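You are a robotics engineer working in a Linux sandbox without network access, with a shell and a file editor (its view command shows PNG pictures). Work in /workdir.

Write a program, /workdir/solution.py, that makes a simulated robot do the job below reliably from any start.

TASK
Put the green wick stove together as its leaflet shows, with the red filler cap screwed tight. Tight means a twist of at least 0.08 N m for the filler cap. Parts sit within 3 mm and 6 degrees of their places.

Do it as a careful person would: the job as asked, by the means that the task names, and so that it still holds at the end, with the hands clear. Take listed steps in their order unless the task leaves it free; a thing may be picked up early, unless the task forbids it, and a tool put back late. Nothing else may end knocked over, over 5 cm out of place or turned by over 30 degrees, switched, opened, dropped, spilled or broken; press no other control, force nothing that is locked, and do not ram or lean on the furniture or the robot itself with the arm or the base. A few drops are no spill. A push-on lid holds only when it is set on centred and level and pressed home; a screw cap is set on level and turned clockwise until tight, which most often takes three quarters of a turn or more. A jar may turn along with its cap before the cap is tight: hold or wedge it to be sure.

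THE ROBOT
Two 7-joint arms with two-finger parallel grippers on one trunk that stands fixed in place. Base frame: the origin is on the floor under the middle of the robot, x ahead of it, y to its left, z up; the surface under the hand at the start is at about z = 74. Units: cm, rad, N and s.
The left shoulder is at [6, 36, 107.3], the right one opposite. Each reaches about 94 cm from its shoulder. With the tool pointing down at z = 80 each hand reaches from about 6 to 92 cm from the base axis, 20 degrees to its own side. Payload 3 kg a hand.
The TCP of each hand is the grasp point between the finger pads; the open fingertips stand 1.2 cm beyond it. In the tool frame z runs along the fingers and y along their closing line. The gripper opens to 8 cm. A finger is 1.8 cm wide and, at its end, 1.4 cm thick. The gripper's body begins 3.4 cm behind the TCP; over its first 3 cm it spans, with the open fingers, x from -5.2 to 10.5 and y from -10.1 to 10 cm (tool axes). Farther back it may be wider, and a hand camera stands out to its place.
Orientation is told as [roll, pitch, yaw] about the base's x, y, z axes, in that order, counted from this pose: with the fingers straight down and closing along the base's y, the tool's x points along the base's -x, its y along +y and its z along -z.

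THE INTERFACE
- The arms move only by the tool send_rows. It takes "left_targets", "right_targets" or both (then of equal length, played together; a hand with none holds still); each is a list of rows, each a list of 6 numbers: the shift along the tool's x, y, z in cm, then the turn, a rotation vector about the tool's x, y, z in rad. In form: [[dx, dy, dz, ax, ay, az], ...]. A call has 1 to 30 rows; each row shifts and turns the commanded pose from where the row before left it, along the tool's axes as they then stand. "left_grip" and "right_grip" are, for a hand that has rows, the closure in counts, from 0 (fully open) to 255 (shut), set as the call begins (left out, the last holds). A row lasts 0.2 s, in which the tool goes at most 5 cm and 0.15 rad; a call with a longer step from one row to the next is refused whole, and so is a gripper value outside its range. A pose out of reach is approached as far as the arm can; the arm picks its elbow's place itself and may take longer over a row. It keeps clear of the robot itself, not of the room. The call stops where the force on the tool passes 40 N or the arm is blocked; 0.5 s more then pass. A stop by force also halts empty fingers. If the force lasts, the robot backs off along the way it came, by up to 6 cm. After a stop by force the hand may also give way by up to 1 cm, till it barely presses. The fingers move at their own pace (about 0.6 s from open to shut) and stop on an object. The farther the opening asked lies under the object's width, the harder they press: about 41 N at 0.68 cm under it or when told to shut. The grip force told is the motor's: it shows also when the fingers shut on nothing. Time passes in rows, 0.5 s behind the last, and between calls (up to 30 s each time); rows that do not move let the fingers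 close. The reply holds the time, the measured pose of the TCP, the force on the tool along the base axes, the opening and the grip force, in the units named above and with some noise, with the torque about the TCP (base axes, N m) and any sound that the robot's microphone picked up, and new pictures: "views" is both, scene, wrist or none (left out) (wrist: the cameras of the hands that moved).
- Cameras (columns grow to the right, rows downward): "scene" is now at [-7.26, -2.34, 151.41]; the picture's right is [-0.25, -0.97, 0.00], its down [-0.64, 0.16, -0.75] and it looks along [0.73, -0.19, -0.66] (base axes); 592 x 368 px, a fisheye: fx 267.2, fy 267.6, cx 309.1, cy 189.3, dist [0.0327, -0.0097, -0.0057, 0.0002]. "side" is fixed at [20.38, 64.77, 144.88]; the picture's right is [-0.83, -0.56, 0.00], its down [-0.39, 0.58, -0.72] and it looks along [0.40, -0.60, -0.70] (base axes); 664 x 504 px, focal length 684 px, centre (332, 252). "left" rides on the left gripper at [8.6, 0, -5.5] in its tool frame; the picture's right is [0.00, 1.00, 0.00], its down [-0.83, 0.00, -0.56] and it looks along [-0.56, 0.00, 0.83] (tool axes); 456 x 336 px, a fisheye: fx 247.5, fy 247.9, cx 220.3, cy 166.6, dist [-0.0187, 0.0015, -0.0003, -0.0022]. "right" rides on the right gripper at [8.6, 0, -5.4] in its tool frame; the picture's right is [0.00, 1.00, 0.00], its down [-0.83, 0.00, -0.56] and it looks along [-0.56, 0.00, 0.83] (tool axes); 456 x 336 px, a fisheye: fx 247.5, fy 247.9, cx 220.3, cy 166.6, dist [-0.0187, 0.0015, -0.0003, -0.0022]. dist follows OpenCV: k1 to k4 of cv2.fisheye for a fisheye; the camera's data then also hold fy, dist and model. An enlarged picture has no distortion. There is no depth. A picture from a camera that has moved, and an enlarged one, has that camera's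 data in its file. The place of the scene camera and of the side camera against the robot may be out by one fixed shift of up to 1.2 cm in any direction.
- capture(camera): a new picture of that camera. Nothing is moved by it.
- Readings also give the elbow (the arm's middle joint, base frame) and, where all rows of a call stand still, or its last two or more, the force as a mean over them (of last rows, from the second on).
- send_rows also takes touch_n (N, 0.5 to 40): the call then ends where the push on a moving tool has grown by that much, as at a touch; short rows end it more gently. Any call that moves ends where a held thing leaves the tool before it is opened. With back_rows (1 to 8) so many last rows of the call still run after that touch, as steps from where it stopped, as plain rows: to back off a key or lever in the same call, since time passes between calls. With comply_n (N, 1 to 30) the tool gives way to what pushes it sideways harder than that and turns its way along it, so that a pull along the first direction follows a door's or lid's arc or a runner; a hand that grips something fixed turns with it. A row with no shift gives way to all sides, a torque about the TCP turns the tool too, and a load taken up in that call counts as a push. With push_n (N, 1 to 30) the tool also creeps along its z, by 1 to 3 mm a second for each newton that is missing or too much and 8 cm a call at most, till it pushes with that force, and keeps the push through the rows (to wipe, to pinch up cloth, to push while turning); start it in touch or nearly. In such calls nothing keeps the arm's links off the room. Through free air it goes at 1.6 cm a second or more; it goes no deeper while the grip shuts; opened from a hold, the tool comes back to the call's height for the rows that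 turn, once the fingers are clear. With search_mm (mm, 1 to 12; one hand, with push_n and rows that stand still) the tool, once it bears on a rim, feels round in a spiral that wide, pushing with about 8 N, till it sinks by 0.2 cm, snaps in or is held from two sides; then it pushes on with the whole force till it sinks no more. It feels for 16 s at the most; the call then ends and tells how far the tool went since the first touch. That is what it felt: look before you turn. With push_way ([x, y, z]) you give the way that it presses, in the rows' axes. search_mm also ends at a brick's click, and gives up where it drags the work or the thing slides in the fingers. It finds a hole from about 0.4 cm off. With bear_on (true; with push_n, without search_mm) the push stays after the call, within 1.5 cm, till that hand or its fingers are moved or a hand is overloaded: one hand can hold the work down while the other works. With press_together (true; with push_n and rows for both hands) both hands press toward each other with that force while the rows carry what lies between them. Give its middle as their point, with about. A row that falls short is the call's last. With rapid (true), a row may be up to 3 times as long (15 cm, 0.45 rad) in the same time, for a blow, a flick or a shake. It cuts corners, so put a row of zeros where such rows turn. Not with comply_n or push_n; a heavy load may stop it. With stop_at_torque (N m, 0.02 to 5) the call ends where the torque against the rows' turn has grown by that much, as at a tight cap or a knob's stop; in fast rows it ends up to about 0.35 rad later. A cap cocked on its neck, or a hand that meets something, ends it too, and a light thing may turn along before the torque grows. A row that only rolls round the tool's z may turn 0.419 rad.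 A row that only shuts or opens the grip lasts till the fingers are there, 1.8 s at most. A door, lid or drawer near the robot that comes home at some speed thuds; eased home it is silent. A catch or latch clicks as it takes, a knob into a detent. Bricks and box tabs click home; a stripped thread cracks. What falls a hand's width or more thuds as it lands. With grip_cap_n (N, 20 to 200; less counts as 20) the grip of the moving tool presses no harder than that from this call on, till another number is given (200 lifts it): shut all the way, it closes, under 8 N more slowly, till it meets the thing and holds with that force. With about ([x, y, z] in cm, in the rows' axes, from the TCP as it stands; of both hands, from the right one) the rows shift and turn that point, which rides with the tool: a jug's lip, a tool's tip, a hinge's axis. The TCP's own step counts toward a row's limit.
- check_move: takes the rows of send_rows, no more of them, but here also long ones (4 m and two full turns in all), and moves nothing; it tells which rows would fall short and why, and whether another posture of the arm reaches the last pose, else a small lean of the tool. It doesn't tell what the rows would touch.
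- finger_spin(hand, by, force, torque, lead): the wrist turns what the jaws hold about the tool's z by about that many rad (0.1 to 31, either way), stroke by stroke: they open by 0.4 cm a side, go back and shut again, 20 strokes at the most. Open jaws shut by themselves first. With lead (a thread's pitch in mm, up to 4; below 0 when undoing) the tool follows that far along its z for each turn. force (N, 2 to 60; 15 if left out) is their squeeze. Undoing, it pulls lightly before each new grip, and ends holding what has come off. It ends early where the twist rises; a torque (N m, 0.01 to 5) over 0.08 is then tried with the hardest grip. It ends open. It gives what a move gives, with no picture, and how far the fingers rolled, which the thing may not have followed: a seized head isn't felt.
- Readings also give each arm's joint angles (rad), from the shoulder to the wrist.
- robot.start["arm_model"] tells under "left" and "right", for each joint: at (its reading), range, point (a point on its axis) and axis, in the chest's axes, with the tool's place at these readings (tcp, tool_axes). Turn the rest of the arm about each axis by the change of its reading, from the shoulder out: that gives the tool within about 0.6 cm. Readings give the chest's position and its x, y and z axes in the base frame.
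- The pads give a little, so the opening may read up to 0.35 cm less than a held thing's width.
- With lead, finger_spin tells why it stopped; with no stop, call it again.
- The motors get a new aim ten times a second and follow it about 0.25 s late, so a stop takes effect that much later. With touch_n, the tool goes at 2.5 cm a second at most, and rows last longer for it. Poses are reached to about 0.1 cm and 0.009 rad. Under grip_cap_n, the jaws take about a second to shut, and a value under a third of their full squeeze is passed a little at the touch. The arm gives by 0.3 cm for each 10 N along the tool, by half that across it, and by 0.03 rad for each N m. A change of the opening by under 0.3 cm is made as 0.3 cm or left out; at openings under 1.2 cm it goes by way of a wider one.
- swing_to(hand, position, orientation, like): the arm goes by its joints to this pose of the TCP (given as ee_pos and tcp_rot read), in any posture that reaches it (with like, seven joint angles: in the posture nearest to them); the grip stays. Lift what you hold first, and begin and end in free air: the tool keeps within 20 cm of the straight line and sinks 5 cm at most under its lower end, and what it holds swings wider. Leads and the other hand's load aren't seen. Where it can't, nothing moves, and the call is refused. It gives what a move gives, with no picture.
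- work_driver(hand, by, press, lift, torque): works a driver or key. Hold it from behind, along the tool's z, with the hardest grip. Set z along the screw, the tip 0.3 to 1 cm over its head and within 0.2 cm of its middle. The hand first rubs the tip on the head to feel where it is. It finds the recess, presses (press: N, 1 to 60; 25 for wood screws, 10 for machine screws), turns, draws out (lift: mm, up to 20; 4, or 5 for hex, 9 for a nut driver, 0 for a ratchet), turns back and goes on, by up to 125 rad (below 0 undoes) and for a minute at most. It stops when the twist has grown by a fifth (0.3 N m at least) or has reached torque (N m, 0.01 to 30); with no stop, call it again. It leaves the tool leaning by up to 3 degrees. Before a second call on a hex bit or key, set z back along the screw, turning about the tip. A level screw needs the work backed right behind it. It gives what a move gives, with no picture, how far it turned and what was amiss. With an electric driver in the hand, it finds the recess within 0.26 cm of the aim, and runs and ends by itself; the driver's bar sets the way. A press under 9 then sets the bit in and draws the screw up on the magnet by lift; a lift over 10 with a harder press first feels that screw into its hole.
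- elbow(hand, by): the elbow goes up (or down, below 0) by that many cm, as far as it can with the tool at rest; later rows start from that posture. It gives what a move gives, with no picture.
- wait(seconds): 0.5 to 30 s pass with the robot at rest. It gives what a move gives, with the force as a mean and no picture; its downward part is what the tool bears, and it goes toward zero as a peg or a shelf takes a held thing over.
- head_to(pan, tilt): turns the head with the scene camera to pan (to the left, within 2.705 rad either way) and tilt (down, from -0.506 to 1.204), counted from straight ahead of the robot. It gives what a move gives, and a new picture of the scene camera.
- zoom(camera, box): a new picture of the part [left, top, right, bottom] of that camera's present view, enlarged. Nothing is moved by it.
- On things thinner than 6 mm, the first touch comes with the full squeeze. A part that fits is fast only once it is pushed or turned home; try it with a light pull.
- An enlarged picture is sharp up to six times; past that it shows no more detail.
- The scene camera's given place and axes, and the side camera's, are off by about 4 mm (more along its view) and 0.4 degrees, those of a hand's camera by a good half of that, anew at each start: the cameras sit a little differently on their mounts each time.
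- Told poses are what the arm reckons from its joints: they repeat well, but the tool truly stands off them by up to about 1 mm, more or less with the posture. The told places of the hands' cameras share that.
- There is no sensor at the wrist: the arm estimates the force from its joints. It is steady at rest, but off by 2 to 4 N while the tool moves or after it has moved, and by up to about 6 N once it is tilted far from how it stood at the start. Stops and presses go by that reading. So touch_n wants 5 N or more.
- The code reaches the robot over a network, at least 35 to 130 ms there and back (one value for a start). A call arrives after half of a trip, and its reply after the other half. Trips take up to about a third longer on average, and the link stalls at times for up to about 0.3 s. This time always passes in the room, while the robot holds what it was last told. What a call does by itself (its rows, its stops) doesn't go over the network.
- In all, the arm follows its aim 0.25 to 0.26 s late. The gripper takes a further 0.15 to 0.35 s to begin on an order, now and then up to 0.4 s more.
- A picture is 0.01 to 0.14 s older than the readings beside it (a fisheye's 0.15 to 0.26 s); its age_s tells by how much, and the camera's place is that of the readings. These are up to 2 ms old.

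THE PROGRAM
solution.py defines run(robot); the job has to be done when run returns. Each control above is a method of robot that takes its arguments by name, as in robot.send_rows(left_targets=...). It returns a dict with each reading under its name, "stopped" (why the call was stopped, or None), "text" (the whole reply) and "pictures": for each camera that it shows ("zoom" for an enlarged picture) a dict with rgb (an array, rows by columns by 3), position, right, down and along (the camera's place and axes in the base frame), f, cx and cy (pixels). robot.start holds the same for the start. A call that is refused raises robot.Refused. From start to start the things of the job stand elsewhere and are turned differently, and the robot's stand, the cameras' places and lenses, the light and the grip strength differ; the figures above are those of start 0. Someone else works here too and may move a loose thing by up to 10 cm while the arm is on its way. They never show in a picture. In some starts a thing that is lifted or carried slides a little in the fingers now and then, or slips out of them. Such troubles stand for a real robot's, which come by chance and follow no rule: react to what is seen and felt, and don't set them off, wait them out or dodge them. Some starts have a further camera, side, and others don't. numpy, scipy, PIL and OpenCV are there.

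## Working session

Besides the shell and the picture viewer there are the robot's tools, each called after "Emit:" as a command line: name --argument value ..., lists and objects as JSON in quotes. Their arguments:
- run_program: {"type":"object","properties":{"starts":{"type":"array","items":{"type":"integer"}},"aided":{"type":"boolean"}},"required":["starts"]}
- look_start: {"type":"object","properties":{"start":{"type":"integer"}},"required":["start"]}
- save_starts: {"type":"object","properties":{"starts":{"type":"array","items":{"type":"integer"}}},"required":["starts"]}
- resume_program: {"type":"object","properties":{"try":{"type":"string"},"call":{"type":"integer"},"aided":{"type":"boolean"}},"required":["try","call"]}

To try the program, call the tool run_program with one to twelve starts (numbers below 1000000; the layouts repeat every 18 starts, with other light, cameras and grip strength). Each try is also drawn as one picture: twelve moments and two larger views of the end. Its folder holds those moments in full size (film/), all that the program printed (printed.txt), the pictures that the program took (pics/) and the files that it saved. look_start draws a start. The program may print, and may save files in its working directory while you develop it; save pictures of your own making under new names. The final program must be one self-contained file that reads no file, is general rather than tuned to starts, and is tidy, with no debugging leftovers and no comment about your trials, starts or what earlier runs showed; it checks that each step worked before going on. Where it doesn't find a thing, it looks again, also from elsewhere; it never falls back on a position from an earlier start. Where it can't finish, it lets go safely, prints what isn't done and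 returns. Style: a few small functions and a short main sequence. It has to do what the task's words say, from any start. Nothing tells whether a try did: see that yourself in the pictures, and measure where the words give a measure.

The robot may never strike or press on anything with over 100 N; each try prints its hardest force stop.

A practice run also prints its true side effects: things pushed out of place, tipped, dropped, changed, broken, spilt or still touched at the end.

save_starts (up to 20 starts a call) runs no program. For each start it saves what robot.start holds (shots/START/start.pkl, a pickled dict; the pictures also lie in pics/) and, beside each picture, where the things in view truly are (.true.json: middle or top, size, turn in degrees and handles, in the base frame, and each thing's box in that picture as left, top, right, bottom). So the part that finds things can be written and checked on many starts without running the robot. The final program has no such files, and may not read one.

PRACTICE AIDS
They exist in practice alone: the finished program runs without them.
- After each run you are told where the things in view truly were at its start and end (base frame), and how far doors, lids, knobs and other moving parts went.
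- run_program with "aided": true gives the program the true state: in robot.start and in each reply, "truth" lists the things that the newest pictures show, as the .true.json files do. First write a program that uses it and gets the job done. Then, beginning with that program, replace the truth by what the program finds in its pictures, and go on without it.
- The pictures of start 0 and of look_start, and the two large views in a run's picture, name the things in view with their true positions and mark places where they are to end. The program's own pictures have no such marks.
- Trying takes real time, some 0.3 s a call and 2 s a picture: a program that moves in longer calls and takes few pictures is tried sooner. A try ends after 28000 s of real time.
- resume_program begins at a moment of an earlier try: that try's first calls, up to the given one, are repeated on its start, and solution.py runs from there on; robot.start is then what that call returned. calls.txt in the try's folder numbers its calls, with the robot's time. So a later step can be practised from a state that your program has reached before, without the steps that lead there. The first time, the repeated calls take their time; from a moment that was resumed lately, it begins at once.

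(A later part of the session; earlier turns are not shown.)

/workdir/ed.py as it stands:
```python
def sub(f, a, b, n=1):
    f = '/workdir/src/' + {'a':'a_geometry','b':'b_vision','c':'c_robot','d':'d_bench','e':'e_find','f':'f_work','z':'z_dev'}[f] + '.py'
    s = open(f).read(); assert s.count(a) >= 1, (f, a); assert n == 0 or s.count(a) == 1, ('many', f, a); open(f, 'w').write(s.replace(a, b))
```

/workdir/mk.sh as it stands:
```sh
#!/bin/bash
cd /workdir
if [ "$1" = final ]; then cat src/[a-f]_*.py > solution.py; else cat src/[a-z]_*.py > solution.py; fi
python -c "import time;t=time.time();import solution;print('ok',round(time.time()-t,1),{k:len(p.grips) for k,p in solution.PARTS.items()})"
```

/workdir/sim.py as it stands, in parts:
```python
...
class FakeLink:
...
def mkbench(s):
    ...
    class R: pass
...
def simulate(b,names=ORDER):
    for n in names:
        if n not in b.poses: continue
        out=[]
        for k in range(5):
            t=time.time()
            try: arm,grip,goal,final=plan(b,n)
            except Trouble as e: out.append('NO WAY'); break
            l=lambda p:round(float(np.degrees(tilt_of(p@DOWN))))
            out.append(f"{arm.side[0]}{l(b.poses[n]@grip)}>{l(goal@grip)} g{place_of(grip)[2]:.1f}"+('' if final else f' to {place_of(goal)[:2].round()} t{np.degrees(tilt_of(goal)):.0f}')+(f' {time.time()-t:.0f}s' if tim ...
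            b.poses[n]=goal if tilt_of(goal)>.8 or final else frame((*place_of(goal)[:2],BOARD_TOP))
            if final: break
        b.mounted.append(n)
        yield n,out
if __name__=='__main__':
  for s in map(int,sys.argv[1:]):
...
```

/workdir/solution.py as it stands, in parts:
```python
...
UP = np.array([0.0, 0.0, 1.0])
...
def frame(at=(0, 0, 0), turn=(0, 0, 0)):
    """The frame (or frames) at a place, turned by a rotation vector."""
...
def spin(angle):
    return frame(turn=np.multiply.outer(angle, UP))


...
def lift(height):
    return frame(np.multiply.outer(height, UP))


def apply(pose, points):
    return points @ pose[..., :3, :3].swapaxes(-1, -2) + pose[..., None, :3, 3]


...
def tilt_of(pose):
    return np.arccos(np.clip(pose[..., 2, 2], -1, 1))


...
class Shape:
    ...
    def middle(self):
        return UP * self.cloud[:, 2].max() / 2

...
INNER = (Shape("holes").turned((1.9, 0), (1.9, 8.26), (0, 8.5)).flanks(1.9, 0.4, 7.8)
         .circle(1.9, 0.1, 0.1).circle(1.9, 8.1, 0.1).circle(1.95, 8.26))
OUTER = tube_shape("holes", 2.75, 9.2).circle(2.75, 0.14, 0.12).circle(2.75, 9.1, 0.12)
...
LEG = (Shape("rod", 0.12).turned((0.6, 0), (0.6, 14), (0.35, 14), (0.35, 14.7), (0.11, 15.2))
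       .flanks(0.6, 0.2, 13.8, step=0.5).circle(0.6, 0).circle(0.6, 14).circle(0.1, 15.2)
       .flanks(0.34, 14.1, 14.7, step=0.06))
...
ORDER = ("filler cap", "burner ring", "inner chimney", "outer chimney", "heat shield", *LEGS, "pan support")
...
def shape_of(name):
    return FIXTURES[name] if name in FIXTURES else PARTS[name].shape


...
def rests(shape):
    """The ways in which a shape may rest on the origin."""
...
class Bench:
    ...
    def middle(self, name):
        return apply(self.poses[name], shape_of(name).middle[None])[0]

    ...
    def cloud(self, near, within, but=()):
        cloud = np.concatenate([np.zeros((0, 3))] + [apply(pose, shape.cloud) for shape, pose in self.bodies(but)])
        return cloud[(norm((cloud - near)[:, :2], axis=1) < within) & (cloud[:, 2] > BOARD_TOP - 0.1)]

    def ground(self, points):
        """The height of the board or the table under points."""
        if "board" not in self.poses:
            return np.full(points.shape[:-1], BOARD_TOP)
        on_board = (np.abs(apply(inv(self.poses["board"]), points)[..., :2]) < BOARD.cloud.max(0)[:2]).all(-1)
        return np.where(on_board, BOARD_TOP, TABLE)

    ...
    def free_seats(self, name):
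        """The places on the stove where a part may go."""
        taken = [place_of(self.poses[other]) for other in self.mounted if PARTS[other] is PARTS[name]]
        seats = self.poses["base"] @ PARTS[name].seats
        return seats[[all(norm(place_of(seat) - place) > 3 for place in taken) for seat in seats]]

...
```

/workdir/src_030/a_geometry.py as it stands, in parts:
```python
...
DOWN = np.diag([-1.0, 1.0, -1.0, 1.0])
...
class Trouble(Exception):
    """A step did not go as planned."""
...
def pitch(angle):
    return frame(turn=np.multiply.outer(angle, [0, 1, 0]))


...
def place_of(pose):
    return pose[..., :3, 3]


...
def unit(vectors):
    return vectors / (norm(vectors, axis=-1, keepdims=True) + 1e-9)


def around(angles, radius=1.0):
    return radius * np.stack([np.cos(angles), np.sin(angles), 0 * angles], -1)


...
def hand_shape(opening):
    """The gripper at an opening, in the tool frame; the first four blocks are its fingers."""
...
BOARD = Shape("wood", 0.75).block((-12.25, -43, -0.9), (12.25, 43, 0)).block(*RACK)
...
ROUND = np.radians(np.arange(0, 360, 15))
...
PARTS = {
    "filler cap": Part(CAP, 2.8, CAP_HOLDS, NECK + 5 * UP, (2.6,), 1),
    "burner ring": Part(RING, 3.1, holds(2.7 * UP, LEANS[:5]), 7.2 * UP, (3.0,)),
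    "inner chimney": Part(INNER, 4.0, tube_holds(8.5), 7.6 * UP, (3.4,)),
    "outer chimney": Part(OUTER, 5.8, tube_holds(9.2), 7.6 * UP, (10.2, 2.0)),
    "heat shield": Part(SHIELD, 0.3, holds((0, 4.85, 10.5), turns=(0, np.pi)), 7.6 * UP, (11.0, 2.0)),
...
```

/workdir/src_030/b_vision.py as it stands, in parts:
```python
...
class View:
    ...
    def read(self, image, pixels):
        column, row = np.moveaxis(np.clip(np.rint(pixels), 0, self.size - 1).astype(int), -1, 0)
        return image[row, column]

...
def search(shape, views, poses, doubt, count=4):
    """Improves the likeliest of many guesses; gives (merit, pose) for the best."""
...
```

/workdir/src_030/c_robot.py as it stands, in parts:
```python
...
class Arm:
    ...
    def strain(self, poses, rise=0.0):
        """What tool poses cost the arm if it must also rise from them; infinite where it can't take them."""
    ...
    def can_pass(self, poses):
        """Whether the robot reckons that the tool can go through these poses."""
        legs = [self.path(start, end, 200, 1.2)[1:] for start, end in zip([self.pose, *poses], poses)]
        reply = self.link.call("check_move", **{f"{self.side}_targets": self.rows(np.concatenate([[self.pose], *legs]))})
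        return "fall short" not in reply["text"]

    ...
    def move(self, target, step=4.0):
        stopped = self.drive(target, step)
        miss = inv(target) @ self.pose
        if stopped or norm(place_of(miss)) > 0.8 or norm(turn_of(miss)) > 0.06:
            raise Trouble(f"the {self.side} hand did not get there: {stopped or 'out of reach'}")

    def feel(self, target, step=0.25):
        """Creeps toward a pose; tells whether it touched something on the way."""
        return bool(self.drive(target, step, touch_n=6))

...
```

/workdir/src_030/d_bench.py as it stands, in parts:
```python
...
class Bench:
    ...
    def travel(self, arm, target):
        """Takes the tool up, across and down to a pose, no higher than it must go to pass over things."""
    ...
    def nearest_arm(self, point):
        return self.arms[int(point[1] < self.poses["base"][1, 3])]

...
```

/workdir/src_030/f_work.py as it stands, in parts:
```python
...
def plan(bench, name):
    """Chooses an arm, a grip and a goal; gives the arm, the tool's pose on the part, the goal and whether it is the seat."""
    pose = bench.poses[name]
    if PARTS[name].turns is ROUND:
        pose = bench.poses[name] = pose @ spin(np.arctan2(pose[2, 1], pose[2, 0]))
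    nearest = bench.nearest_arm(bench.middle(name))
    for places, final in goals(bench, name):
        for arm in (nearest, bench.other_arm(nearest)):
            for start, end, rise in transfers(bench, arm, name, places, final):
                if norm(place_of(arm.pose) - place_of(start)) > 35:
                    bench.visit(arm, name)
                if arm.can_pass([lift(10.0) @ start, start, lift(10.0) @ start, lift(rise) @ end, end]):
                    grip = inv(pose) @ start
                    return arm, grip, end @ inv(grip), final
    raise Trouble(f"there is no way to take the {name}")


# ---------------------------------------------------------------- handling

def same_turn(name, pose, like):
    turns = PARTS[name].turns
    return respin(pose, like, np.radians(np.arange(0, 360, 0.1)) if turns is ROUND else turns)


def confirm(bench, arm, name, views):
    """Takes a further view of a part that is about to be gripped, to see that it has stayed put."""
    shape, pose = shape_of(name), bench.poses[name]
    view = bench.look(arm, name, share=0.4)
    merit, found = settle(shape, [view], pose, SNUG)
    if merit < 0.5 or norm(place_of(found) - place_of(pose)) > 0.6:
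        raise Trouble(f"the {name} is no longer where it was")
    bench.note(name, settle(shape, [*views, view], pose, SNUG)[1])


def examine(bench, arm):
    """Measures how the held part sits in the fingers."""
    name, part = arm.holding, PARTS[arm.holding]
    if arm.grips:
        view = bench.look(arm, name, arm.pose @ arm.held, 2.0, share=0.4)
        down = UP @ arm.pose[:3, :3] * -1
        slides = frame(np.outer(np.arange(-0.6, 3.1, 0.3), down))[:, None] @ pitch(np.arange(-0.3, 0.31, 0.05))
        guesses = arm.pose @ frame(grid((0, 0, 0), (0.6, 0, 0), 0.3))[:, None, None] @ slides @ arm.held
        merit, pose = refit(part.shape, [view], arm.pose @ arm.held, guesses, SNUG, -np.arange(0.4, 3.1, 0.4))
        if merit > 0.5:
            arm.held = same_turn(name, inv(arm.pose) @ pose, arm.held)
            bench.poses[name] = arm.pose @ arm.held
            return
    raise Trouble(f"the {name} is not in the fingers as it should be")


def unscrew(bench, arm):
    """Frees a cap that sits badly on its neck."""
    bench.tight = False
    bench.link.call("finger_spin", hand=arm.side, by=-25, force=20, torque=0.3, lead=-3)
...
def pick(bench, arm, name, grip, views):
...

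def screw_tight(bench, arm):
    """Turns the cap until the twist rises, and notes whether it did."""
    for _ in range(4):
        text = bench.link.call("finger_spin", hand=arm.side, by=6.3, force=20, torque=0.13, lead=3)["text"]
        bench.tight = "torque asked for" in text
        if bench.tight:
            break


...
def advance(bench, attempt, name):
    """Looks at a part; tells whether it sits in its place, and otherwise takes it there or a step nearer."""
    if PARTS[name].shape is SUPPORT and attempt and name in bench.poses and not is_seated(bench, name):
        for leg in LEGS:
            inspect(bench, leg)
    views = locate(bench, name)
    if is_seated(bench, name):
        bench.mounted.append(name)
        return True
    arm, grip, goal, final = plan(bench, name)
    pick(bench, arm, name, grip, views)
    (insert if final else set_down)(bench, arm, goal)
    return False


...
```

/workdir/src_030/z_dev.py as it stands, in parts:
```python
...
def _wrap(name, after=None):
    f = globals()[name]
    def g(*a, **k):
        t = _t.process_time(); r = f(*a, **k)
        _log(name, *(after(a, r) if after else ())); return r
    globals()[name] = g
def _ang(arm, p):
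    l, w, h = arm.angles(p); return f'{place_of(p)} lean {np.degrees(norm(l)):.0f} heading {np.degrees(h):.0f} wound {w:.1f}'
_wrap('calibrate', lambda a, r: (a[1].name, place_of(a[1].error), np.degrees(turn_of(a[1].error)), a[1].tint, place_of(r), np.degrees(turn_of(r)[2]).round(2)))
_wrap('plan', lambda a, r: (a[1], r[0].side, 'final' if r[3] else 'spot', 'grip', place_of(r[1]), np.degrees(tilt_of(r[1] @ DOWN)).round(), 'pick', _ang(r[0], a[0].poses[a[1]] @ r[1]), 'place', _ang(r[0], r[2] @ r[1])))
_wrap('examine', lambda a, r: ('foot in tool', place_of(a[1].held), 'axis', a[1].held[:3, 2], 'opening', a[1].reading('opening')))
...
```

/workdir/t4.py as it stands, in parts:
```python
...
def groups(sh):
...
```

```bash
cd /workdir && cat rp.py | head -20; cat > mc.py <<'E'
# offline: how often does a fallen part have no feasible plan?
from sim import *
import solution as S
def upto(b,name):
    for n in ORDER:
        if n==name: break
        b.poses[n]=b.free_seats(n)[0]; b.mounted.append(n)
def clear(b,name,pose):
    body=apply(pose,shape_of(name).cloud); low=body[:,2].min()
    o=b.cloud(body.mean(0),30,but=(name,)); o=o[o[:,2]>low+.2]
    return cKDTree(o).query(body)[0].min() if len(o) else 9
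def fallen(b,name,rng):
    sh=shape_of(name); src=b.middle(name); R=rests(sh); lying=R[np.abs(R[:,2,2])<.05]
    for _ in range(200):
        way=spin(rng.uniform(0,6.3))@(lying[0] if len(lying) and (sh in(INNER,OUTER,LEG) or rng.random()<.4) else R[0])
        p=src+(b.middle('base')-src)*rng.uniform(0,.3)+np.r_[rng.normal(size=2)*3,0]
        put=lambda p:(lambda q:lift(b.ground(apply(q,sh.cloud)).max())@q)(frame((*p[:2],0))@way)
        if clear(b,name,put(p))<.45: continue
        if tilt_of(way)>.8:
            d=np.cross(way[:3,2],UP)*rng.choice([-1,1])
            for k in range(int(rng.uniform(0,8)/.2)):
                if clear(b,name,put(p+.2*d))<.4: break
                p=p+.2*d
        return put(p)
def scenes(layouts,names,n):
    for s in layouts:
        for name in names:
            for k in range(n):
                b=mkbench(s)
                if any(x not in b.poses for x in ORDER): continue
                upto(b,name); p=fallen(b,name,np.random.default_rng([s,k,ORDER.index(name)]))
                if p is None: continue
                b.poses[name]=p; yield s,name,k,b
if __name__=='__main__':
    part=int(sys.argv[1]); res={}
    for s,name,k,b in scenes(range(part,18,2),ORDER[:7]+ORDER[8:],3):
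        p0=b.poses[name]; c=clear(b,name,p0); t=time.time()
        out=list(simulate(b,[name]))[0][1]
        res.setdefault(name,[]).append(out[-1]=='NO WAY')
        if out[-1]=='NO WAY' or len(out)==5: print(s,name,k,(inv(b.poses['board'])@p0@frame(shape_of(name).middle))[:3,3].round(1),'axis',p0[:3,2].round(1),f'gap {c:.1f}',out,flush=True)
    print({n:f'{sum(r)}/{len(r)}' for n,r in res.items()})
E
(OMP_NUM_THREADS=1 timeout 2400 python mc.py 0 > /tmp/mc0.txt 2>&1 &) ; (OMP_NUM_THREADS=1 timeout 2400 python mc.py 1 > /tmp/mc1.txt 2>&1 &) ; sleep 560; cat /tmp/mc0.txt /tmp/mc1.txt | grep -v missing
```

```text
# replay helper for o/NNN.pkl
import sys,glob,time,pickle,numpy as np,cv2
np.set_printoptions(precision=2,suppress=True,linewidth=200)
for f in sorted(glob.glob('/workdir/src/[a-f]_*.py')): exec(compile(open(f).read(),f,'exec'))
NAMES = {'BASE': 'stove base', 'CAP': 'filler cap', 'RING': 'burner ring', 'INNER': 'inner chimney', 'OUTER': 'outer chimney', 'SHIELD': 'heat shield', 'LEG': 'stove leg', 'SUPPORT': 'pan support'}
def get(run,n=None):
    d=pickle.load(open(run if n is None else f'/workdir/runs/{run}/o/{n:03d}.pkl','rb')); V=[]
    for z in d['views']:
        rgb=cv2.imdecode(z['png'],1); v=View(dict(rgb=rgb,f=z['f'],cx=z['centre'][0],cy=z['centre'][1]),z['pose'],np.zeros(3),z['tint']); v.detail=z['detail']; v.rgb=rgb; v.truth=z['truth']; v.call=z['call']
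        v.screens=[(globals()[s] if isinstance(s,str) else hand_shape(round(s,1)),p) for s,p in z['screens']]; V.append(v)
    d['views']=V; d['name']=d['shape']; d['shape']=globals()[d['shape']]; return d
def truth(d,pose=None):
    c=apply(d['pose'] if pose is None else pose,d['shape'].middle[None])[0]
    T=[t for v in d['views'] for t in (v.truth or []) if t['name']==NAMES.get(d['name'])][::-1]
    return min(T,key=lambda t:round(norm(c-t['centre']))) if T else None
def draw(v,items,size=456):
    im=v.rgb.copy()
    for it in items:
        _,px,_,sh=edges(it[0],it[1],v,1,v.screens); px=px[sh&v.covers(px)]
        for x,y in np.rint(px).astype(int): im[y:y+2,x:x+2]=it[2] if len(it)>2 else (255,0,255)
0 filler cap 0 [-13.   29.1   1.4] axis [-0.6 -0.8  0. ] gap 8.2 ['l0>0 g0.9 to [49. 27.] t90', 'l0>0 g0.8 to [49. 27.] t90', 'l0>0 g0.8 to [49. 27.] t90', 'l0>0 g0.8 to [49. 27.] t90', 'l0>0 g0.8 to [49. 27.] t90']
0 inner chimney 1 [  4.5 -36.9   1.9] axis [ 0.7 -0.7  0. ] gap 3.8 ['NO WAY']
0 inner chimney 2 [ -1.  -36.6   1.9] axis [0.9 0.3 0. ] gap 0.4 ['NO WAY']
2 filler cap 0 [-14.1  29.1   0.5] axis [-0.1  1.   0. ] gap 0.5 ['NO WAY']
2 filler cap 2 [-10.7  27.8   1.4] axis [-0.9 -0.5  0. ] gap 4.8 ['l0>0 g0.8 to [62. 22.] t90', 'l0>0 g0.8 to [62. 22.] t90', 'l0>0 g0.8 to [62. 22.] t90', 'l0>0 g0.8 to [62. 22.] t90', 'l0>0 g0.8 to [62. 22.] t90']
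2 inner chimney 1 [ -1.7 -38.8   1.9] axis [-0.6 -0.8  0. ] gap 0.5 ['NO WAY']
2 outer chimney 0 [ -7.9 -15.9   2.8] axis [0.3 1.  0. ] gap 2.0 ['NO WAY']
2 outer chimney 1 [  6.1 -19.3   2.8] axis [-0.6 -0.8  0. ] gap 0.9 ['NO WAY']
2 outer chimney 2 [ -0.5 -16.1   2.8] axis [ 1.  -0.2  0. ] gap 3.6 ['NO WAY']
2 heat shield 1 [  5.  -25.    4.9] axis [-0.7 -0.7  0. ] gap 4.0 ['NO WAY']
2 second leg 0 [ -8.  -29.7   0.6] axis [0.2 1.  0. ] gap 0.5 ['NO WAY']
2 second leg 2 [ -3.8 -32.5   0.6] axis [-0.3  1.   0. ] gap 0.4 ['NO WAY']
4 inner chimney 1 [  4.4 -38.1   1.9] axis [1. 0. 0.] gap 0.4 ['NO WAY']
4 inner chimney 2 [ -2.3 -39.    1.9] axis [-0.5 -0.9  0. ] gap 0.6 ['NO WAY']
4 heat shield 1 [  1.8 -15.9   4.9] axis [-0.9 -0.5  0. ] gap 0.5 ['NO WAY']
6 filler cap 0 [ 8.1 23.4  1.4] axis [-1.  -0.2  0. ] gap 11.6 ['l0>0 g0.9 to [72. 25.] t90', 'l0>0 g0.9 to [70. 26.] t90', 'l0>0 g0.9 to [73. 26.] t90', 'l0>0 g0.9 to [73. 26.] t90', 'l0>0 g0.9 to [73. 26.] t90']
6 filler cap 2 [ 7.2 13.   1.4] axis [ 1.  -0.1  0. ] gap 3.7 ['l0>0 g0.9 to [68. 19.] t90', 'l0>0 g0.8 to [72. 21.] t90', 'l0>0 g0.8 to [72. 25.] t90', 'l0>0 g0.8 to [70. 26.] t90', 'l0>0 g0.9 to [73. 26.] t90']
6 heat shield 0 [  0.3 -26.    4.9] axis [-0.2 -1.   0. ] gap 0.8 ['NO WAY']
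8 inner chimney 2 [-17.1 -28.5   1. ] axis [ 0.1 -1.   0. ] gap 2.8 ['NO WAY']
8 heat shield 2 [  0.8 -37.    4.9] axis [-0.6  0.8  0. ] gap 0.4 ['NO WAY']
10 filler cap 0 [11.9 18.8  1.4] axis [ 1.  -0.3  0. ] gap 9.8 ['l0>0 g0.9 to [66. 22.] t90', 'l0>0 g0.9 to [66. 17.] t90', 'l0>0 g0.8 to [66. 22.] t90', 'l0>0 g0.9 to [66. 17.] t90', 'l0>0 g0.8 to [66. 22.] t90']
10 heat shield 0 [ 16.2 -25.5   4.9] axis [-0.9 -0.5  0. ] gap 11.6 ['NO WAY']
12 filler cap 2 [13.5 24.9  1.4] axis [-0.9  0.3  0. ] gap 8.3 ['l0>0 g0.9 to [66. 24.] t90', 'l0>0 g0.9 to [66. 24.] t90', 'l0>0 g0.9 to [66. 24.] t90', 'l0>0 g0.9 to [66. 24.] t90', 'l0>0 g0.9 to [66. 24.] t90']
12 inner chimney 0 [-8.  -9.6  1.9] axis [-0.9  0.4  0. ] gap 0.5 ['NO WAY']
1 heat shield 0 [  1.7 -26.    4.9] axis [0.9 0.3 0. ] gap 1.3 ['NO WAY']
1 second leg 1 [ -4.  -29.7   0.6] axis [-0.3  1.   0. ] gap 0.5 ['NO WAY']
3 outer chimney 0 [  1.7 -28.4   2.8] axis [-0.1  1.   0. ] gap 0.4 ['NO WAY']
3 outer chimney 1 [ -0.1 -35.8   2.8] axis [-0.9  0.5  0. ] gap 0.4 ['NO WAY']
3 outer chimney 2 [ -0.9 -33.    2.8] axis [ 0.4 -0.9  0. ] gap 0.5 ['NO WAY']
3 heat shield 2 [  5.4 -21.9   4.9] axis [-0.3  1.   0. ] gap 6.4 ['NO WAY']
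5 filler cap 1 [12.7 11.4  0.8] axis [0. 0. 1.] gap 6.1 ['NO WAY']
5 inner chimney 1 [ -4.7 -12.1   1.9] axis [ 0.6 -0.8  0. ] gap 0.4 ['NO WAY']
5 outer chimney 0 [  7.3 -20.3   2.8] axis [0.4 0.9 0. ] gap 2.0 ['NO WAY']
5 outer chimney 2 [ -1.  -17.1   2.8] axis [ 0.1 -1.   0. ] gap 2.6 ['NO WAY']
5 first leg 0 [-10.7 -19.9   0.6] axis [-1.   0.1  0. ] gap 2.4 ['r30>30 g13.6 to [82. 21.] t90', 'l0>0 g13.0 to [82. 21.] t90', 'l0>0 g13.0 to [82. 21.] t90', 'l0>0 g13.0 to [82. 21.] t90', 'l0>0 g13.0 to [82. 21.] t90']
5 first leg 1 [ -9.2 -21.5   0.6] axis [0.9 0.4 0. ] gap 0.5 ['NO WAY']
5 first leg 2 [-14.  -25.5   0.6] axis [0.6 0.8 0. ] gap 1.2 ['l33>30 g7.6 to [82. 21.] t90', 'l0>0 g13.0 to [82. 21.] t90', 'l0>0 g13.0 to [82. 21.] t90', 'l0>0 g13.0 to [82. 21.] t90', 'l0>0 g13.0 to [82. 21.] t90']
5 second leg 2 [ -4.1 -26.5   0.6] axis [ 0.3 -1.   0. ] gap 0.5 ['NO WAY']
7 filler cap 0 [ 2.2 13.5  1.4] axis [0.2 1.  0. ] gap 0.4 ['l0>0 g0.9 to [57. 18.] t90', 'l0>0 g0.8 to [57. 18.] t90', 'l0>0 g0.9 to [57. 18.] t90', 'l0>0 g0.9 to [57. 18.] t90', 'l0>0 g0.9 to [57. 18.] t90']
7 filler cap 1 [ 2.9 16.3  1.4] axis [ 0.1 -1.   0. ] gap 0.5 ['NO WAY']
7 outer chimney 2 [  4.6 -20.4   2.8] axis [ 0.8 -0.6  0. ] gap 4.2 ['NO WAY']
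9 filler cap 0 [-12.4  23.3   1.4] axis [ 0.7 -0.7  0. ] gap 4.1 ['l0>0 g0.8 to [39. 27.] t90', 'l0>0 g0.9 to [39. 25.] t90', 'l0>0 g0.8 to [39. 25.] t90', 'l0>0 g0.8 to [39. 25.] t90', 'l0>0 g0.8 to [39. 25.] t90']
9 filler cap 2 [-14.   26.5   0.5] axis [-0.7 -0.7  0. ] gap 0.6 ['NO WAY']
9 second leg 2 [-11.4 -28.3   0.6] axis [-0.  1.  0.] gap 0.5 ['NO WAY']
11 filler cap 2 [  7.8 -12.7   1.4] axis [ 0.8 -0.6  0. ] gap 1.9 ['NO WAY']
13 outer chimney 0 [ -2.5 -34.9   2.8] axis [0. 1. 0.] gap 0.5 ['NO WAY']
13 outer chimney 1 [ -4.5 -49.9   1.8] axis [-0.8 -0.6  0. ] gap 2.3 ['NO WAY']
13 heat shield 2 [ 14.3 -25.5   4.9] axis [-0.7 -0.7  0. ] gap 13.2 ['NO WAY']
15 filler cap 1 [ 0.8 11.6  1.4] axis [-0.7  0.7  0. ] gap 0.5 ['NO WAY']
15 filler cap 2 [16.9 18.6  0.5] axis [-0.7 -0.7  0. ] gap 3.1 ['l30>30 g1.8 to [66. 26.] t90', 'l0>0 g0.9 to [66. 25.] t90', 'l0>0 g0.9 to [66. 25.] t90', 'l0>0 g0.9 to [66. 25.] t90', 'l0>0 g0.9 to [66. 25.] t90']
15 inner chimney 0 [ -0.  -18.    1.9] axis [0.6 0.8 0. ] gap 3.1 ['NO WAY']
15 inner chimney 1 [ -1.2 -17.4   1.9] axis [ 0.7 -0.7  0. ] gap 3.8 ['NO WAY']
15 inner chimney 2 [ -4.4 -18.5   1.9] axis [0.2 1.  0. ] gap 0.8 ['NO WAY']
15 heat shield 2 [  8.5 -22.7   4.9] axis [-0.6  0.8  0. ] gap 7.7 ['NO WAY']
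```

```bash
cd /workdir && tail -n 3 /tmp/mc0.txt /tmp/mc1.txt | cut -c1-250; python - <<'E'
import glob,re
seen=set(); n=0
for f in sorted(glob.glob('runs/0[12]*_start*/log.txt')):
    L=open(f).read().split('\n'); n+=1
    last=None
    for i,l in enumerate(L):
        m=re.search(r'\] plan (\w+ \w+)',l)
        if m: last=m.group(1)
        if 'TROUBLE' in l and 'left the tool' in l and '(test)' not in l:
            nm='stove leg' if last and 'leg' in last else last
            nxt=[x for x in L[i:i+14] if f'inspect {nm}' in x and 'true tilt' in x]
            prev=[x for x in L[:i] if f'inspect {nm}' in x and 'true tilt' in x]
            row=re.search(r'row (\d+)',l)
            g=lambda x:re.search(r'(\[[^\]]*\]) tilt.*true tilt (\S+)',x.split(nm)[1]).groups() if x else None
            print(f.split('/')[1],last,'row',row and row.group(1),g(prev[-1] if prev else None),'->',g(nxt[0] if nxt else None))
print(n,'runs')
E
```

```text
==> /tmp/mc0.txt <==
12 filler cap 2 [13.5 24.9  1.4] axis [-0.9  0.3  0. ] gap 8.3 ['l0>0 g0.9 to [66. 24.] t90', 'l0>0 g0.9 to [66. 24.] t90', 'l0>0 g0.9 to [66. 24.] t90', 'l0>0 g0.9 to [66. 24.] t90', 'l0>0 g0.9 to [66. 24.] t90']
12 inner chimney 0 [-8.  -9.6  1.9] axis [-0.9  0.4  0. ] gap 0.5 ['NO WAY']
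12 outer chimney 2 [  6.  -11.3   2.8] axis [-0.8 -0.5  0. ] gap 0.5 ['NO WAY']

==> /tmp/mc1.txt <==
15 inner chimney 1 [ -1.2 -17.4   1.9] axis [ 0.7 -0.7  0. ] gap 3.8 ['NO WAY']
15 inner chimney 2 [ -4.4 -18.5   1.9] axis [0.2 1.  0. ] gap 0.8 ['NO WAY']
15 heat shield 2 [  8.5 -22.7   4.9] axis [-0.6  0.8  0. ] gap 7.7 ['NO WAY']
015_start3 outer chimney row 4 ('[ 57.07 -38.39  79.53]', '0') -> ('[ 57.14 -38.33  85.49]', '0')
016_start14 pan support row 4 ('[45.35 23.37 76.11]', '0') -> ('[45.36 23.37 76.09]', '0')
017_start0 heat shield row 5 ('[ 68.81 -34.06  80.17]', '0') -> ('[ 66.61 -32.95  80.1 ]', '0')
017_start4 inner chimney row 5 ('[33.54 13.37 79.14]', '0') -> ('[33.41 13.36 79.15]', '0')
017_start9 outer chimney row 3 ('[ 59.66 -21.28  79.52]', '0') -> ('[ 61.74 -21.29  79.23]', '90')
017_start9 outer chimney row 4 ('[ 65.14 -21.    76.96]', '90') -> ('[ 64.96 -21.17  74.49]', '90')
017_start9 outer chimney row 3 ('[41.38 17.73 79.48]', '0') -> None
018_start5 second leg row 5 ('[ 68.74 -30.19  82.53]', '0') -> ('[ 68.68 -30.13  82.52]', '0')
020_start16 second leg row 5 ('[ 51.07 -25.82  76.62]', '103') -> ('[ 51.16 -25.78  76.78]', '103')
026_start3 third leg row 1 ('[ 53.68 -45.59  76.23]', '108') -> ('[ 54.73 -45.1   76.57]', '90')
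027_start29 heat shield row 5 ('[ 53.06 -27.6   80.09]', '0') -> ('[ 55.26 -27.62  80.71]', '0')
028_start28 pan support row 4 ('[55.94 31.54 76.14]', '0') -> ('[56.01 31.06 76.14]', '0')
65 runs
```

```bash
cd /workdir && python - <<'E'
import glob,re
for f in sorted(glob.glob('runs/0[12]*_start*/log.txt')):
    L=open(f).read().split('\n')
    last=None
    for i,l in enumerate(L):
        m=re.search(r'\] plan (\w+ \w+)',l)
        if m: last=m.group(1)
        if 'TROUBLE' in l and ('not in the fingers' in l or 'left the tool' in l):
            nm='stove leg' if last and 'leg' in last else last
            nxt=[x for x in L[i:i+14] if f'inspect {nm}' in x]
            prev=[x for x in L[:i] if f'inspect {nm}' in x]
            g=lambda x:re.search(r'(\[[^\]]*\]) tilt (\S+)',x.split(nm)[1]).groups() if x else None
            print(f.split('/')[1],last,'TEST' if 'test' in l else 'slip' if 'left the' in l else 'exam',g(prev[-1] if prev else None),'->',g(nxt[0] if nxt else None))
E
ls runs | sed 's/_start.*//' | uniq -c | tr '\n' ' '; grep -l "left the tool" runs/*/printed.txt | wc -l
```

```text
015_start2 inner chimney exam ('[ 50.39 -10.77  78.47]', '11.4') -> ('[ 49.66 -10.56  83.66]', '17.1')
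015_start2 inner chimney exam ('[ 50.02 -10.56  78.66]', '9.7') -> ('[ 49.52 -10.43  79.76]', '15.1')
015_start2 inner chimney exam ('[49.93 -9.99 78.43]', '17.2') -> ('[ 49.78 -10.58  80.54]', '15.0')
015_start2 inner chimney exam ('[ 49.7  -10.77  80.84]', '16.4') -> None
015_start3 outer chimney slip ('[ 57.07 -38.39  79.53]', '0.2') -> ('[ 57.14 -38.33  85.49]', '1.0')
016_start14 pan support slip ('[45.35 23.37 76.11]', '0.1') -> ('[45.36 23.37 76.09]', '0.2')
017_start0 heat shield slip ('[ 68.81 -34.06  80.17]', '0.3') -> ('[ 66.61 -32.95  80.1 ]', '0.2')
017_start4 inner chimney slip ('[33.54 13.37 79.14]', '0.1') -> ('[33.41 13.36 79.15]', '0.1')
017_start9 outer chimney slip ('[ 59.66 -21.28  79.52]', '0.0') -> ('[ 61.74 -21.29  79.23]', '9.4')
017_start9 outer chimney slip ('[ 65.14 -21.    76.96]', '90.2') -> ('[ 64.96 -21.17  74.49]', '85.2')
017_start9 outer chimney slip ('[41.38 17.73 79.48]', '0.3') -> None
018_start5 second leg slip ('[ 68.74 -30.19  82.53]', '0.0') -> ('[ 68.68 -30.13  82.52]', '0.0')
019_start12 first leg TEST ('[ 43.88 -29.93  75.78]', '95.4') -> ('[ 47.97 -31.07  81.95]', '10.3')
019_start2 first leg TEST ('[ 44.49 -19.98  82.55]', '0.2') -> ('[ 43.06 -20.36  85.35]', '0.2')
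019_start2 third leg TEST ('[ 44.43 -31.58  82.51]', '0.1') -> ('[ 44.7  -31.17  82.72]', '5.1')
019_start3 first leg TEST ('[ 51.69 -26.57  82.54]', '0.2') -> ('[ 51.7  -26.55  82.52]', '0.2')
019_start3 third leg TEST ('[ 51.28 -38.16  82.53]', '0.2') -> ('[ 49.8  -37.41  82.41]', '3.2')
019_start4 first leg TEST ('[ 34.31 -31.24  82.57]', '0.2') -> ('[ 34.71 -30.2   85.42]', '0.1')
019_start4 second leg exam ('[ 34.46 -37.03  82.54]', '0.2') -> ('[ 34.5  -37.15  82.58]', '0.1')
019_start4 third leg TEST ('[ 34.61 -42.86  82.59]', '0.1') -> ('[ 36.02 -43.68  85.42]', '0.1')
020_start12 second leg TEST ('[ 46.83 -36.12  82.54]', '0.1') -> ('[ 47.76 -35.32  85.31]', '0.0')
020_start12 third leg TEST ('[ 46.65 -41.92  82.51]', '0.1') -> ('[ 47.77 -41.89  85.35]', '0.1')
020_start14 second leg TEST ('[ 37.42 -35.65  82.51]', '0.0') -> ('[ 37.19 -35.37  82.69]', '2.9')
020_start14 second leg exam ('[ 48.77 -31.67  75.44]', '81.9') -> ('[ 48.07 -31.56  75.5 ]', '89.9')
020_start14 second leg exam ('[ 48.11 -31.79  75.47]', '87.8') -> ('[ 48.04 -31.52  75.48]', '89.6')
020_start14 second leg exam ('[ 47.94 -31.39  75.19]', '81.6') -> ('[ 48.07 -31.13  75.5 ]', '89.5')
020_start14 second leg exam ('[ 48.11 -31.21  75.06]', '91.6') -> ('[ 48.05 -31.    75.47]', '89.5')
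020_start14 second leg exam ('[ 48.04 -30.99  75.45]', '89.5') -> ('[ 48.05 -30.34  75.37]', '89.7')
020_start14 second leg exam ('[ 47.79 -30.52  76.08]', '100.4') -> ('[ 48.07 -30.27  75.44]', '89.7')
020_start14 second leg exam ('[ 49.05 -30.77  76.74]', '103.2') -> ('[ 48.05 -29.54  75.39]', '89.3')
020_start14 third leg TEST ('[ 37.37 -41.46  82.51]', '0.0') -> ('[ 38.95 -40.68  81.58]', '5.9')
020_start15 second leg TEST ('[ 44.92 -36.76  82.62]', '0.1') -> ('[ 45.47 -37.92  85.34]', '0.1')
020_start15 third leg TEST ('[ 44.62 -42.57  82.55]', '0.0') -> ('[ 43.79 -42.83  85.38]', '0.0')
020_start16 second leg TEST ('[ 42.99 -28.12  82.54]', '0.1') -> ('[ 43.01 -26.18  82.97]', '7.2')
020_start16 second leg exam ('[ 51.14 -25.8   76.86]', '102.7') -> ('[ 51.17 -25.87  76.76]', '101.9')
020_start16 second leg slip ('[ 51.07 -25.82  76.62]', '99.4') -> ('[ 51.16 -25.78  76.78]', '102.0')
020_start16 second leg exam ('[ 51.2  -25.78  76.79]', '102.5') -> ('[ 51.17 -25.83  76.79]', '101.9')
020_start16 second leg exam ('[ 51.22 -25.83  76.81]', '102.7') -> ('[ 51.22 -25.88  76.82]', '101.8')
020_start16 second leg exam ('[ 51.23 -25.88  76.83]', '101.9') -> ('[ 51.19 -26.03  76.88]', '102.3')
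020_start16 second leg exam ('[ 51.09 -25.96  76.69]', '99.9') -> ('[ 51.22 -26.09  76.77]', '101.9')
020_start16 second leg exam ('[ 51.22 -26.09  76.76]', '101.8') -> ('[ 51.23 -26.12  76.78]', '101.9')
020_start16 second leg exam ('[ 51.24 -26.11  76.76]', '101.8') -> ('[ 51.26 -26.16  76.75]', '101.6')
020_start16 second leg exam ('[ 51.31 -26.16  76.78]', '102.3') -> ('[ 51.24 -26.19  76.9 ]', '102.3')
020_start16 second leg exam ('[ 51.17 -26.15  76.66]', '99.7') -> ('[ 51.23 -26.14  76.79]', '102.0')
020_start16 second leg exam ('[ 51.24 -26.12  76.74]', '101.8') -> ('[ 51.29 -26.19  76.78]', '101.9')
020_start16 second leg exam ('[ 51.32 -26.19  76.68]', '104.9') -> ('[ 51.29 -26.23  76.78]', '101.8')
020_start16 second leg exam ('[ 51.29 -26.23  76.78]', '101.8') -> None
020_start17 second leg TEST ('[ 47.61 -20.52  82.46]', '0.1') -> ('[ 47.81 -20.27  82.34]', '2.8')
020_start9 second leg TEST ('[ 39.72 -36.49  82.56]', '0.1') -> ('[ 39.56 -36.14  82.73]', '4.9')
020_start9 second leg exam ('[ 48.02 -36.65  76.72]', '71.5') -> ('[ 47.91 -36.47  76.9 ]', '102.8')
020_start9 second leg exam ('[ 47.95 -36.34  77.  ]', '101.7') -> ('[ 47.93 -36.4   76.88]', '102.7')
020_start9 third leg TEST ('[ 39.74 -42.26  82.49]', '0.2') -> ('[ 39.55 -43.55  85.34]', '0.0')
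025_start14 second leg exam ('[ 37.36 -35.65  82.5 ]', '0.2') -> ('[ 37.29 -35.6   82.52]', '0.1')
026_start12 third leg TEST ('[ 46.6  -41.91  82.52]', '0.0') -> ('[ 46.85 -41.65  82.74]', '4.9')
026_start14 third leg TEST ('[ 37.37 -41.44  82.54]', '0.1') -> ('[ 36.85 -40.79  85.36]', '0.1')
026_start16 burner ring exam ('[39.43 22.38 76.1 ]', '0.3') -> ('[49.53  4.22 76.11]', '0.1')
026_start17 third leg TEST ('[ 47.48 -26.27  82.57]', '0.1') -> ('[ 46.83 -24.93  85.33]', '0.1')
026_start2 third leg TEST ('[ 44.43 -31.58  82.54]', '0.1') -> ('[ 45.25 -32.38  83.04]', '7.5')
026_start3 third leg TEST ('[ 51.25 -38.14  82.57]', '0.0') -> ('[ 50.84 -37.61  82.74]', '1.7')
026_start3 third leg slip ('[ 53.68 -45.59  76.23]', '70.3') -> ('[ 54.73 -45.1   76.57]', '106.1')
027_start29 heat shield slip ('[ 53.06 -27.6   80.09]', '0.5') -> ('[ 55.26 -27.62  80.71]', '4.7')
028_start28 pan support slip ('[55.94 31.54 76.14]', '0.2') -> ('[56.01 31.06 76.14]', '2.5')
      1 002       1 003       1 004       1 005       1 006       1 007       1 008       1 009      12 010       1 011       2 012       1 013       1 014       5 015       4 016      12 017       6 018       4 019       6 020       1 021       1 022       1 023       1 024       6 025       6 026       9 027       4 028       9 029       9 030 27
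```

```bash
cd /workdir && pkill -f mc.py; python - <<'E'
from ed import sub
sub('f','''    """Chooses an arm, a grip and a goal; gives the arm, the tool's pose on the part, the goal and whether it is the seat."""''',
'''    """Gives an arm, the tool's pose on the part, a goal and whether that is the seat; None if no hand can take it."""''')
sub('f','''                    return arm, grip, end @ inv(grip), final
    raise Trouble(f"there is no way to take the {name}")
''','''                    return arm, grip, end @ inv(grip), final
    return None


def slides(bench, arm, name, shifts):
    """What it costs to take a part after each of a row of shifts; infinite from where it would be blocked or stray."""
    part, pose = PARTS[name], bench.poses[name]
    body = apply(pose, part.shape.cloud)
    others = bench.cloud(bench.middle(name), 45, but=(name,))
    others = cKDTree(others[others[:, 2] > body[:, 2].min() + 0.3, :2])
    room = others.query((body + shifts[:, None])[..., :2], distance_upper_bound=5)[0].min(1, initial=5)
    on_board = apply(inv(bench.poses["board"]), bench.middle(name) + shifts)[:, :2]
    stray = norm(np.maximum(np.abs(on_board) - BOARD.cloud.max(0)[:2] + 3, 0), axis=1)
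    free = np.logical_and.accumulate((room > min(room[0], 0.6) - 0.4) & (stray < stray[0] + 1))
    picks = (pose @ spin(part.turns)[:, None] @ part.grips).reshape(-1, 4, 4)
    picks = picks[np.argsort(np.minimum(arm.strain(picks), 9) + 4 * np.abs(picks[:, 2, 1]))[:40]]
    taking = bench.cost(arm, frame(shifts)[:, None] @ picks, part.approach, 10.0, but=(name,)).min(1)
    return np.where(free, np.minimum(taking, 8) - 0.3 * room, np.inf)


def behind(bench, arm, name, way):
    """The handiest poses of the shut fingers behind a part that is to be pushed one way, and what they cost."""
    body, middle = apply(bench.poses[name], shape_of(name).cloud), bench.middle(name)
    rear = middle + way * ((body - middle) @ way).min() - UP * (middle[2] - body[:, 2].min())
    leans = frame(turn=[(0, 0, 0), *around(ROUND[::3], 0.35), *around(ROUND[::3], 0.7)])
    tools = (spin(np.arctan2(way[1], way[0])) @ leans[:, None] @ spin(ROUND[::3]) @ DOWN).reshape(-1, 4, 4)
    tips = apply(tools, hand_shape(0.0).cloud[hand_shape(0.0).cloud[:, 2] > 0])
    tools = frame(rear - np.outer((tips @ way).max(1), way) - np.outer(tips[..., 2].min(1), UP)) @ tools
    heights = 0.35, np.clip(np.ptp(body[:, 2]) - 1, 0.5, 3.2)
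    tools = np.concatenate([frame(height * UP - gap * way) @ tools for height in heights for gap in (0.4, 1.6)])
    costs = bench.cost(arm, tools, 0.0, 10.0)
    best = np.argsort(costs)[:40]
    return tools[best], costs[best]


def plan_push(bench, arm, name):
    """Gives the tool's pose behind a part, and the push along or across it that best brings it into the open."""
    axis, lengths, options = bench.poses[name][:3, 2], np.arange(0, 17, 1.5), []
    for way in around(np.arctan2(axis[1], axis[0]) + ROUND[::6]):
        shifts = np.outer(lengths, way)
        tools, costs = behind(bench, arm, name, way)
        passing = np.maximum.accumulate(bench.cost(arm, frame(shifts)[:, None] @ tools, 0.0, 10.0, but=(name,)))
        costs = np.maximum(costs, passing) + (slides(bench, arm, name, shifts) + 0.1 * lengths)[:, None]
        options += [(cost.min(), tools[cost.argmin()], shift) for cost, shift in zip(costs[2:], shifts[2:])]
    for cost, start, shift in sorted(options, key=lambda option: option[0])[:8]:
        if cost < np.inf and arm.can_pass([lift(10.0) @ start, start, frame(shift) @ start]):
            return start, shift
    raise Trouble(f"there is no way to take the {name}")
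''')
sub('f','''def screw_tight(bench, arm):''','''def push_clear(bench, name):
    """Pushes a hemmed-in part into the open with the shut fingers."""
    arm = bench.nearest_arm(bench.middle(name))
    start, shift = plan_push(bench, arm, name)
    arm.grip(0)
    bench.travel(arm, lift(10.0) @ start)
    if arm.feel(start, 0.4) and arm.pose[2, 3] > start[2, 3] + 0.3:
        raise Trouble(f"the hand touched something on its way to the {name}")
    arm.feel(frame(shift) @ start, 0.3)
    bench.poses[name] = frame(place_of(arm.pose) - place_of(start) - 0.6 * unit(shift)) @ bench.poses[name]
    arm.move(frame(-unit(shift)) @ arm.pose, 0.5)
    arm.move(lift(10.0) @ arm.pose, 1.0)
    arm.grip(8)


def screw_tight(bench, arm):''')
sub('f','''    arm, grip, goal, final = plan(bench, name)
    pick(bench, arm, name, grip, views)
    (insert if final else set_down)(bench, arm, goal)
    return False
''','''    way = plan(bench, name)
    if way:
        arm, grip, goal, final = way
        pick(bench, arm, name, grip, views)
        (insert if final else set_down)(bench, arm, goal)
    else:
        push_clear(bench, name)
    return False
''')
sub('z',"""_wrap('plan', lambda a, r: (a[1], r[0].side,""","""_wrap('plan_push', lambda a, r: (a[2], _ang(a[1], r[0]), 'shift', r[1]))
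_wrap('push_clear')
_wrap('plan', lambda a, r: (a[1], 'NO WAY') if not r else (a[1], r[0].side,""")
s=open('sim.py').read()
s=s.replace("""            try: arm,grip,goal,final=plan(b,n)
            except Trouble as e: out.append('NO WAY'); break
""","""            way=plan(b,n)
            if not way:
                try: st,sh=plan_push(b,b.nearest_arm(b.middle(n)),n)
                except Trouble as e: out.append('NO WAY'); break
                out.append(f"push {sh[:2].round()} lean {np.degrees(tilt_of(st@DOWN)):.0f} z {st[2,3]:.1f} {time.time()-t:.0f}s"); b.poses[n]=frame(sh-.6*unit(sh))@b.poses[n]; continue
            arm,grip,goal,final=way
""")
open('sim.py','w').write(s)
s=open('mc.py').read()
s=s.replace("import solution as S\n","").replace("ORDER[:7]+ORDER[8:],3)","('inner chimney','outer chimney','first leg','second leg'),3)").replace("or len(out)==5:","or len(out)==5 or any('push' in o for o in out):")
open('mc.py','w').write(s)
E
cat > t30.py <<'E'
from mc import *
b=mkbench(13); n='inner chimney'; upto(b,n)
for a in (90,-90):
    b.poses[n]=frame((50.9,-36.6,76.9))@spin(np.radians(a+1))@pitch(np.pi/2)@frame(-INNER.middle)
    print(list(simulate(b,[n]))); b.mounted.pop()
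E
python t30.py
(OMP_NUM_THREADS=1 timeout 2400 python mc.py 0 > /tmp/mc0.txt 2>&1 &) ; (OMP_NUM_THREADS=1 timeout 2400 python mc.py 1 > /tmp/mc1.txt 2>&1 &) ; sleep 500; cat /tmp/mc0.txt /tmp/mc1.txt | grep -v missing | cut -c1-260
```

```text
[('inner chimney', ['push [ 0. -3.] lean 20 z 79.2 14s', 'push [ 0. -3.] lean 20 z 79.2 13s', 'push [ 0. -3.] lean 40 z 79.8 12s', 'push [-0.  3.] lean 20 z 79.5 11s', 'push [ 0. -3.] lean 40 z 79.8 12s'])]
[('inner chimney', ['push [ 0. -3.] lean 20 z 79.2 14s', 'push [ 0. -3.] lean 20 z 79.2 13s', 'push [ 0. -3.] lean 40 z 79.8 12s', 'push [-0.  3.] lean 20 z 79.5 12s', 'push [ 0. -3.] lean 40 z 79.8 12s'])]
Still running in the background as job /tmp/bash_jobs.1000/a1396fc7b963 (pid 9234).
```

```bash
cd /workdir && pkill -f mc.py; kill -- -$(cat /tmp/bash_jobs.1000/a1396fc7b963/pid) 2>/dev/null; cat > t31.py <<'E'
from mc import *
b=mkbench(13); n='inner chimney'; upto(b,n)
b.poses[n]=frame((50.9,-36.6,76.9))@spin(np.radians(91))@pitch(np.pi/2)@frame(-INNER.middle)
arm=b.arms[1]; axis=b.poses[n][:3,2]; L=np.arange(0,17,1.5)
for way in around(np.arctan2(axis[1], axis[0]) + ROUND[::6]):
    sh=np.outer(L,way); t=time.time(); tools,c=behind(b,arm,n,way); t1=time.time()
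    p=np.maximum.accumulate(b.cost(arm, frame(sh)[:, None] @ tools, 0.0, 10.0, but=(n,))); t2=time.time()
    print(way,'start',c[[0,10,39]],'\n  pass',np.maximum(c,p).min(1),'\n  slide',slides(b,arm,n,sh),round(t1-t,1),round(t2-t1,1),round(time.time()-t2,1))
E
python t31.py
```

```text
[-0.02  1.    0.  ] start [inf inf inf] 
  pass [inf inf inf inf inf inf inf inf inf inf inf inf] 
  slide [7.77 7.78 1.49 0.95 0.94 0.65 0.44 0.44 0.1  0.94  inf  inf] 0.7 0.8 0.9
[-1.   -0.02  0.  ] start [2.   2.86  inf] 
  pass [2.   2.39 2.61 2.71  inf  inf  inf  inf  inf  inf  inf  inf] 
  slide [7.77  inf  inf  inf  inf  inf  inf  inf  inf  inf  inf  inf] 0.9 0.8 0.7
[ 0.02 -1.    0.  ] start [1.02 1.73  inf] 
  pass [1.02 1.38 1.73 1.74 2.    inf  inf  inf  inf  inf  inf  inf] 
  slide [7.77 7.77 7.76 7.75 7.74 7.73 7.72 7.72 7.82  inf  inf  inf] 1.0 0.8 0.6
[1.   0.02 0.  ] start [inf inf inf] 
  pass [inf inf inf inf inf inf inf inf inf inf inf inf] 
  slide [7.77 7.32 6.87 7.02 7.44 1.39  inf  inf  inf  inf  inf  inf] 0.9 0.8 0.8
```

```bash
cd /workdir && python - <<'E'
from ed import sub
sub('f','''    picks = picks[np.argsort(np.minimum(arm.strain(picks), 9) + 4 * np.abs(picks[:, 2, 1]))[:40]]
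''','''    picks = picks[np.argsort(np.minimum(arm.strain(picks), 9) + 20 * np.abs(picks[:, 2, 1]))[:100]]
''')
sub('f','''    rear = middle + way * ((body - middle) @ way).min() - UP * (middle[2] - body[:, 2].min())
    leans = frame(turn=[(0, 0, 0), *around(ROUND[::3], 0.35), *around(ROUND[::3], 0.7)])
''','''    rear = middle + way * ((body - middle) @ way).min() - UP * (middle[2] - body[:, 2].min())
    aside = np.cross(UP, way) * max(((body - middle) @ np.cross(UP, way)).max() - 1.5, 0)
    leans = frame(turn=[(0, 0, 0), *around(ROUND[::3], 0.4), *around(ROUND[::3], 0.8)])
''')
sub('f','''    heights = 0.35, np.clip(np.ptp(body[:, 2]) - 1, 0.5, 3.2)
    tools = np.concatenate([frame(height * UP - gap * way) @ tools for height in heights for gap in (0.4, 1.6)])
    costs = bench.cost(arm, tools, 0.0, 10.0)
    best = np.argsort(costs)[:40]
    return tools[best], costs[best]
''','''    heights = 0.35, np.clip(np.ptp(body[:, 2]) - 0.8, 0.5, 3.2)
    places = [height * UP - gap * way for height in heights for gap in (0.4, 1.6)]
    tools = frame(places + np.outer([0, 1, -1], aside)[:, None])[:, :, None] @ tools
    costs = (bench.cost(arm, tools, 0.0, 10.0) + np.reshape([0, 1, 1], (3, 1, 1))).ravel()
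    best = np.argsort(costs)[:40]
    return tools.reshape(-1, 4, 4)[best], costs[best]
''')
E
python t31.py; python t30.py
```

```text
[-0.02  1.    0.  ] start [inf inf inf] 
  pass [inf inf inf inf inf inf inf inf inf inf inf inf] 
  slide [7.77 7.78 1.4  0.95 0.94 0.65 0.44 0.44 0.1  0.94  inf  inf] 2.0 0.8 2.3
[-1.   -0.02  0.  ] start [1.68 2.46 4.6 ] 
  pass [1.68 2.17 2.83 3.14 3.14 3.48  inf  inf  inf  inf  inf  inf] 
  slide [7.77  inf  inf  inf  inf  inf  inf  inf  inf  inf  inf  inf] 2.9 1.0 1.9
[ 0.02 -1.    0.  ] start [1.05 1.67 2.58] 
  pass [1.05 1.29 1.86 2.01 2.1   inf  inf  inf  inf  inf  inf  inf] 
  slide [7.77 7.77 7.76 7.75 7.74 7.73 7.72 7.72 2.55  inf  inf  inf] 3.2 0.8 1.5
[1.   0.02 0.  ] start [3.52  inf  inf] 
  pass [3.52 3.52 3.52 3.52 3.52 3.52  inf  inf  inf  inf  inf  inf] 
  slide [7.77 7.32 1.43 1.22 1.46 1.39  inf  inf  inf  inf  inf  inf] 2.7 0.7 2.1
[('inner chimney', ['push [4. 0.] lean 46 z 80.1 28s', 'r45>45 g6.5 to [ 60. -29.] t0', 'r0>0 g6.5'])]
[('inner chimney', ['push [7. 0.] lean 46 z 80.1 27s', 'r0>0 g1.0 to [ 54. -30.] t90 5s', 'r45>45 g6.9 to [ 60. -29.] t0', 'r0>0 g6.5'])]
```

```bash
cd /workdir && ./mk.sh && (OMP_NUM_THREADS=1 nohup timeout 3000 python mc.py 1 > /tmp/mc1.txt 2>&1 &) ; echo started
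```

```text
ok 0.5 {'filler cap': 59, 'burner ring': 15, 'inner chimney': 79, 'outer chimney': 68, 'heat shield': 54, 'pan support': 20, 'first leg': 65, 'second leg': 65, 'third leg': 65}
started
```

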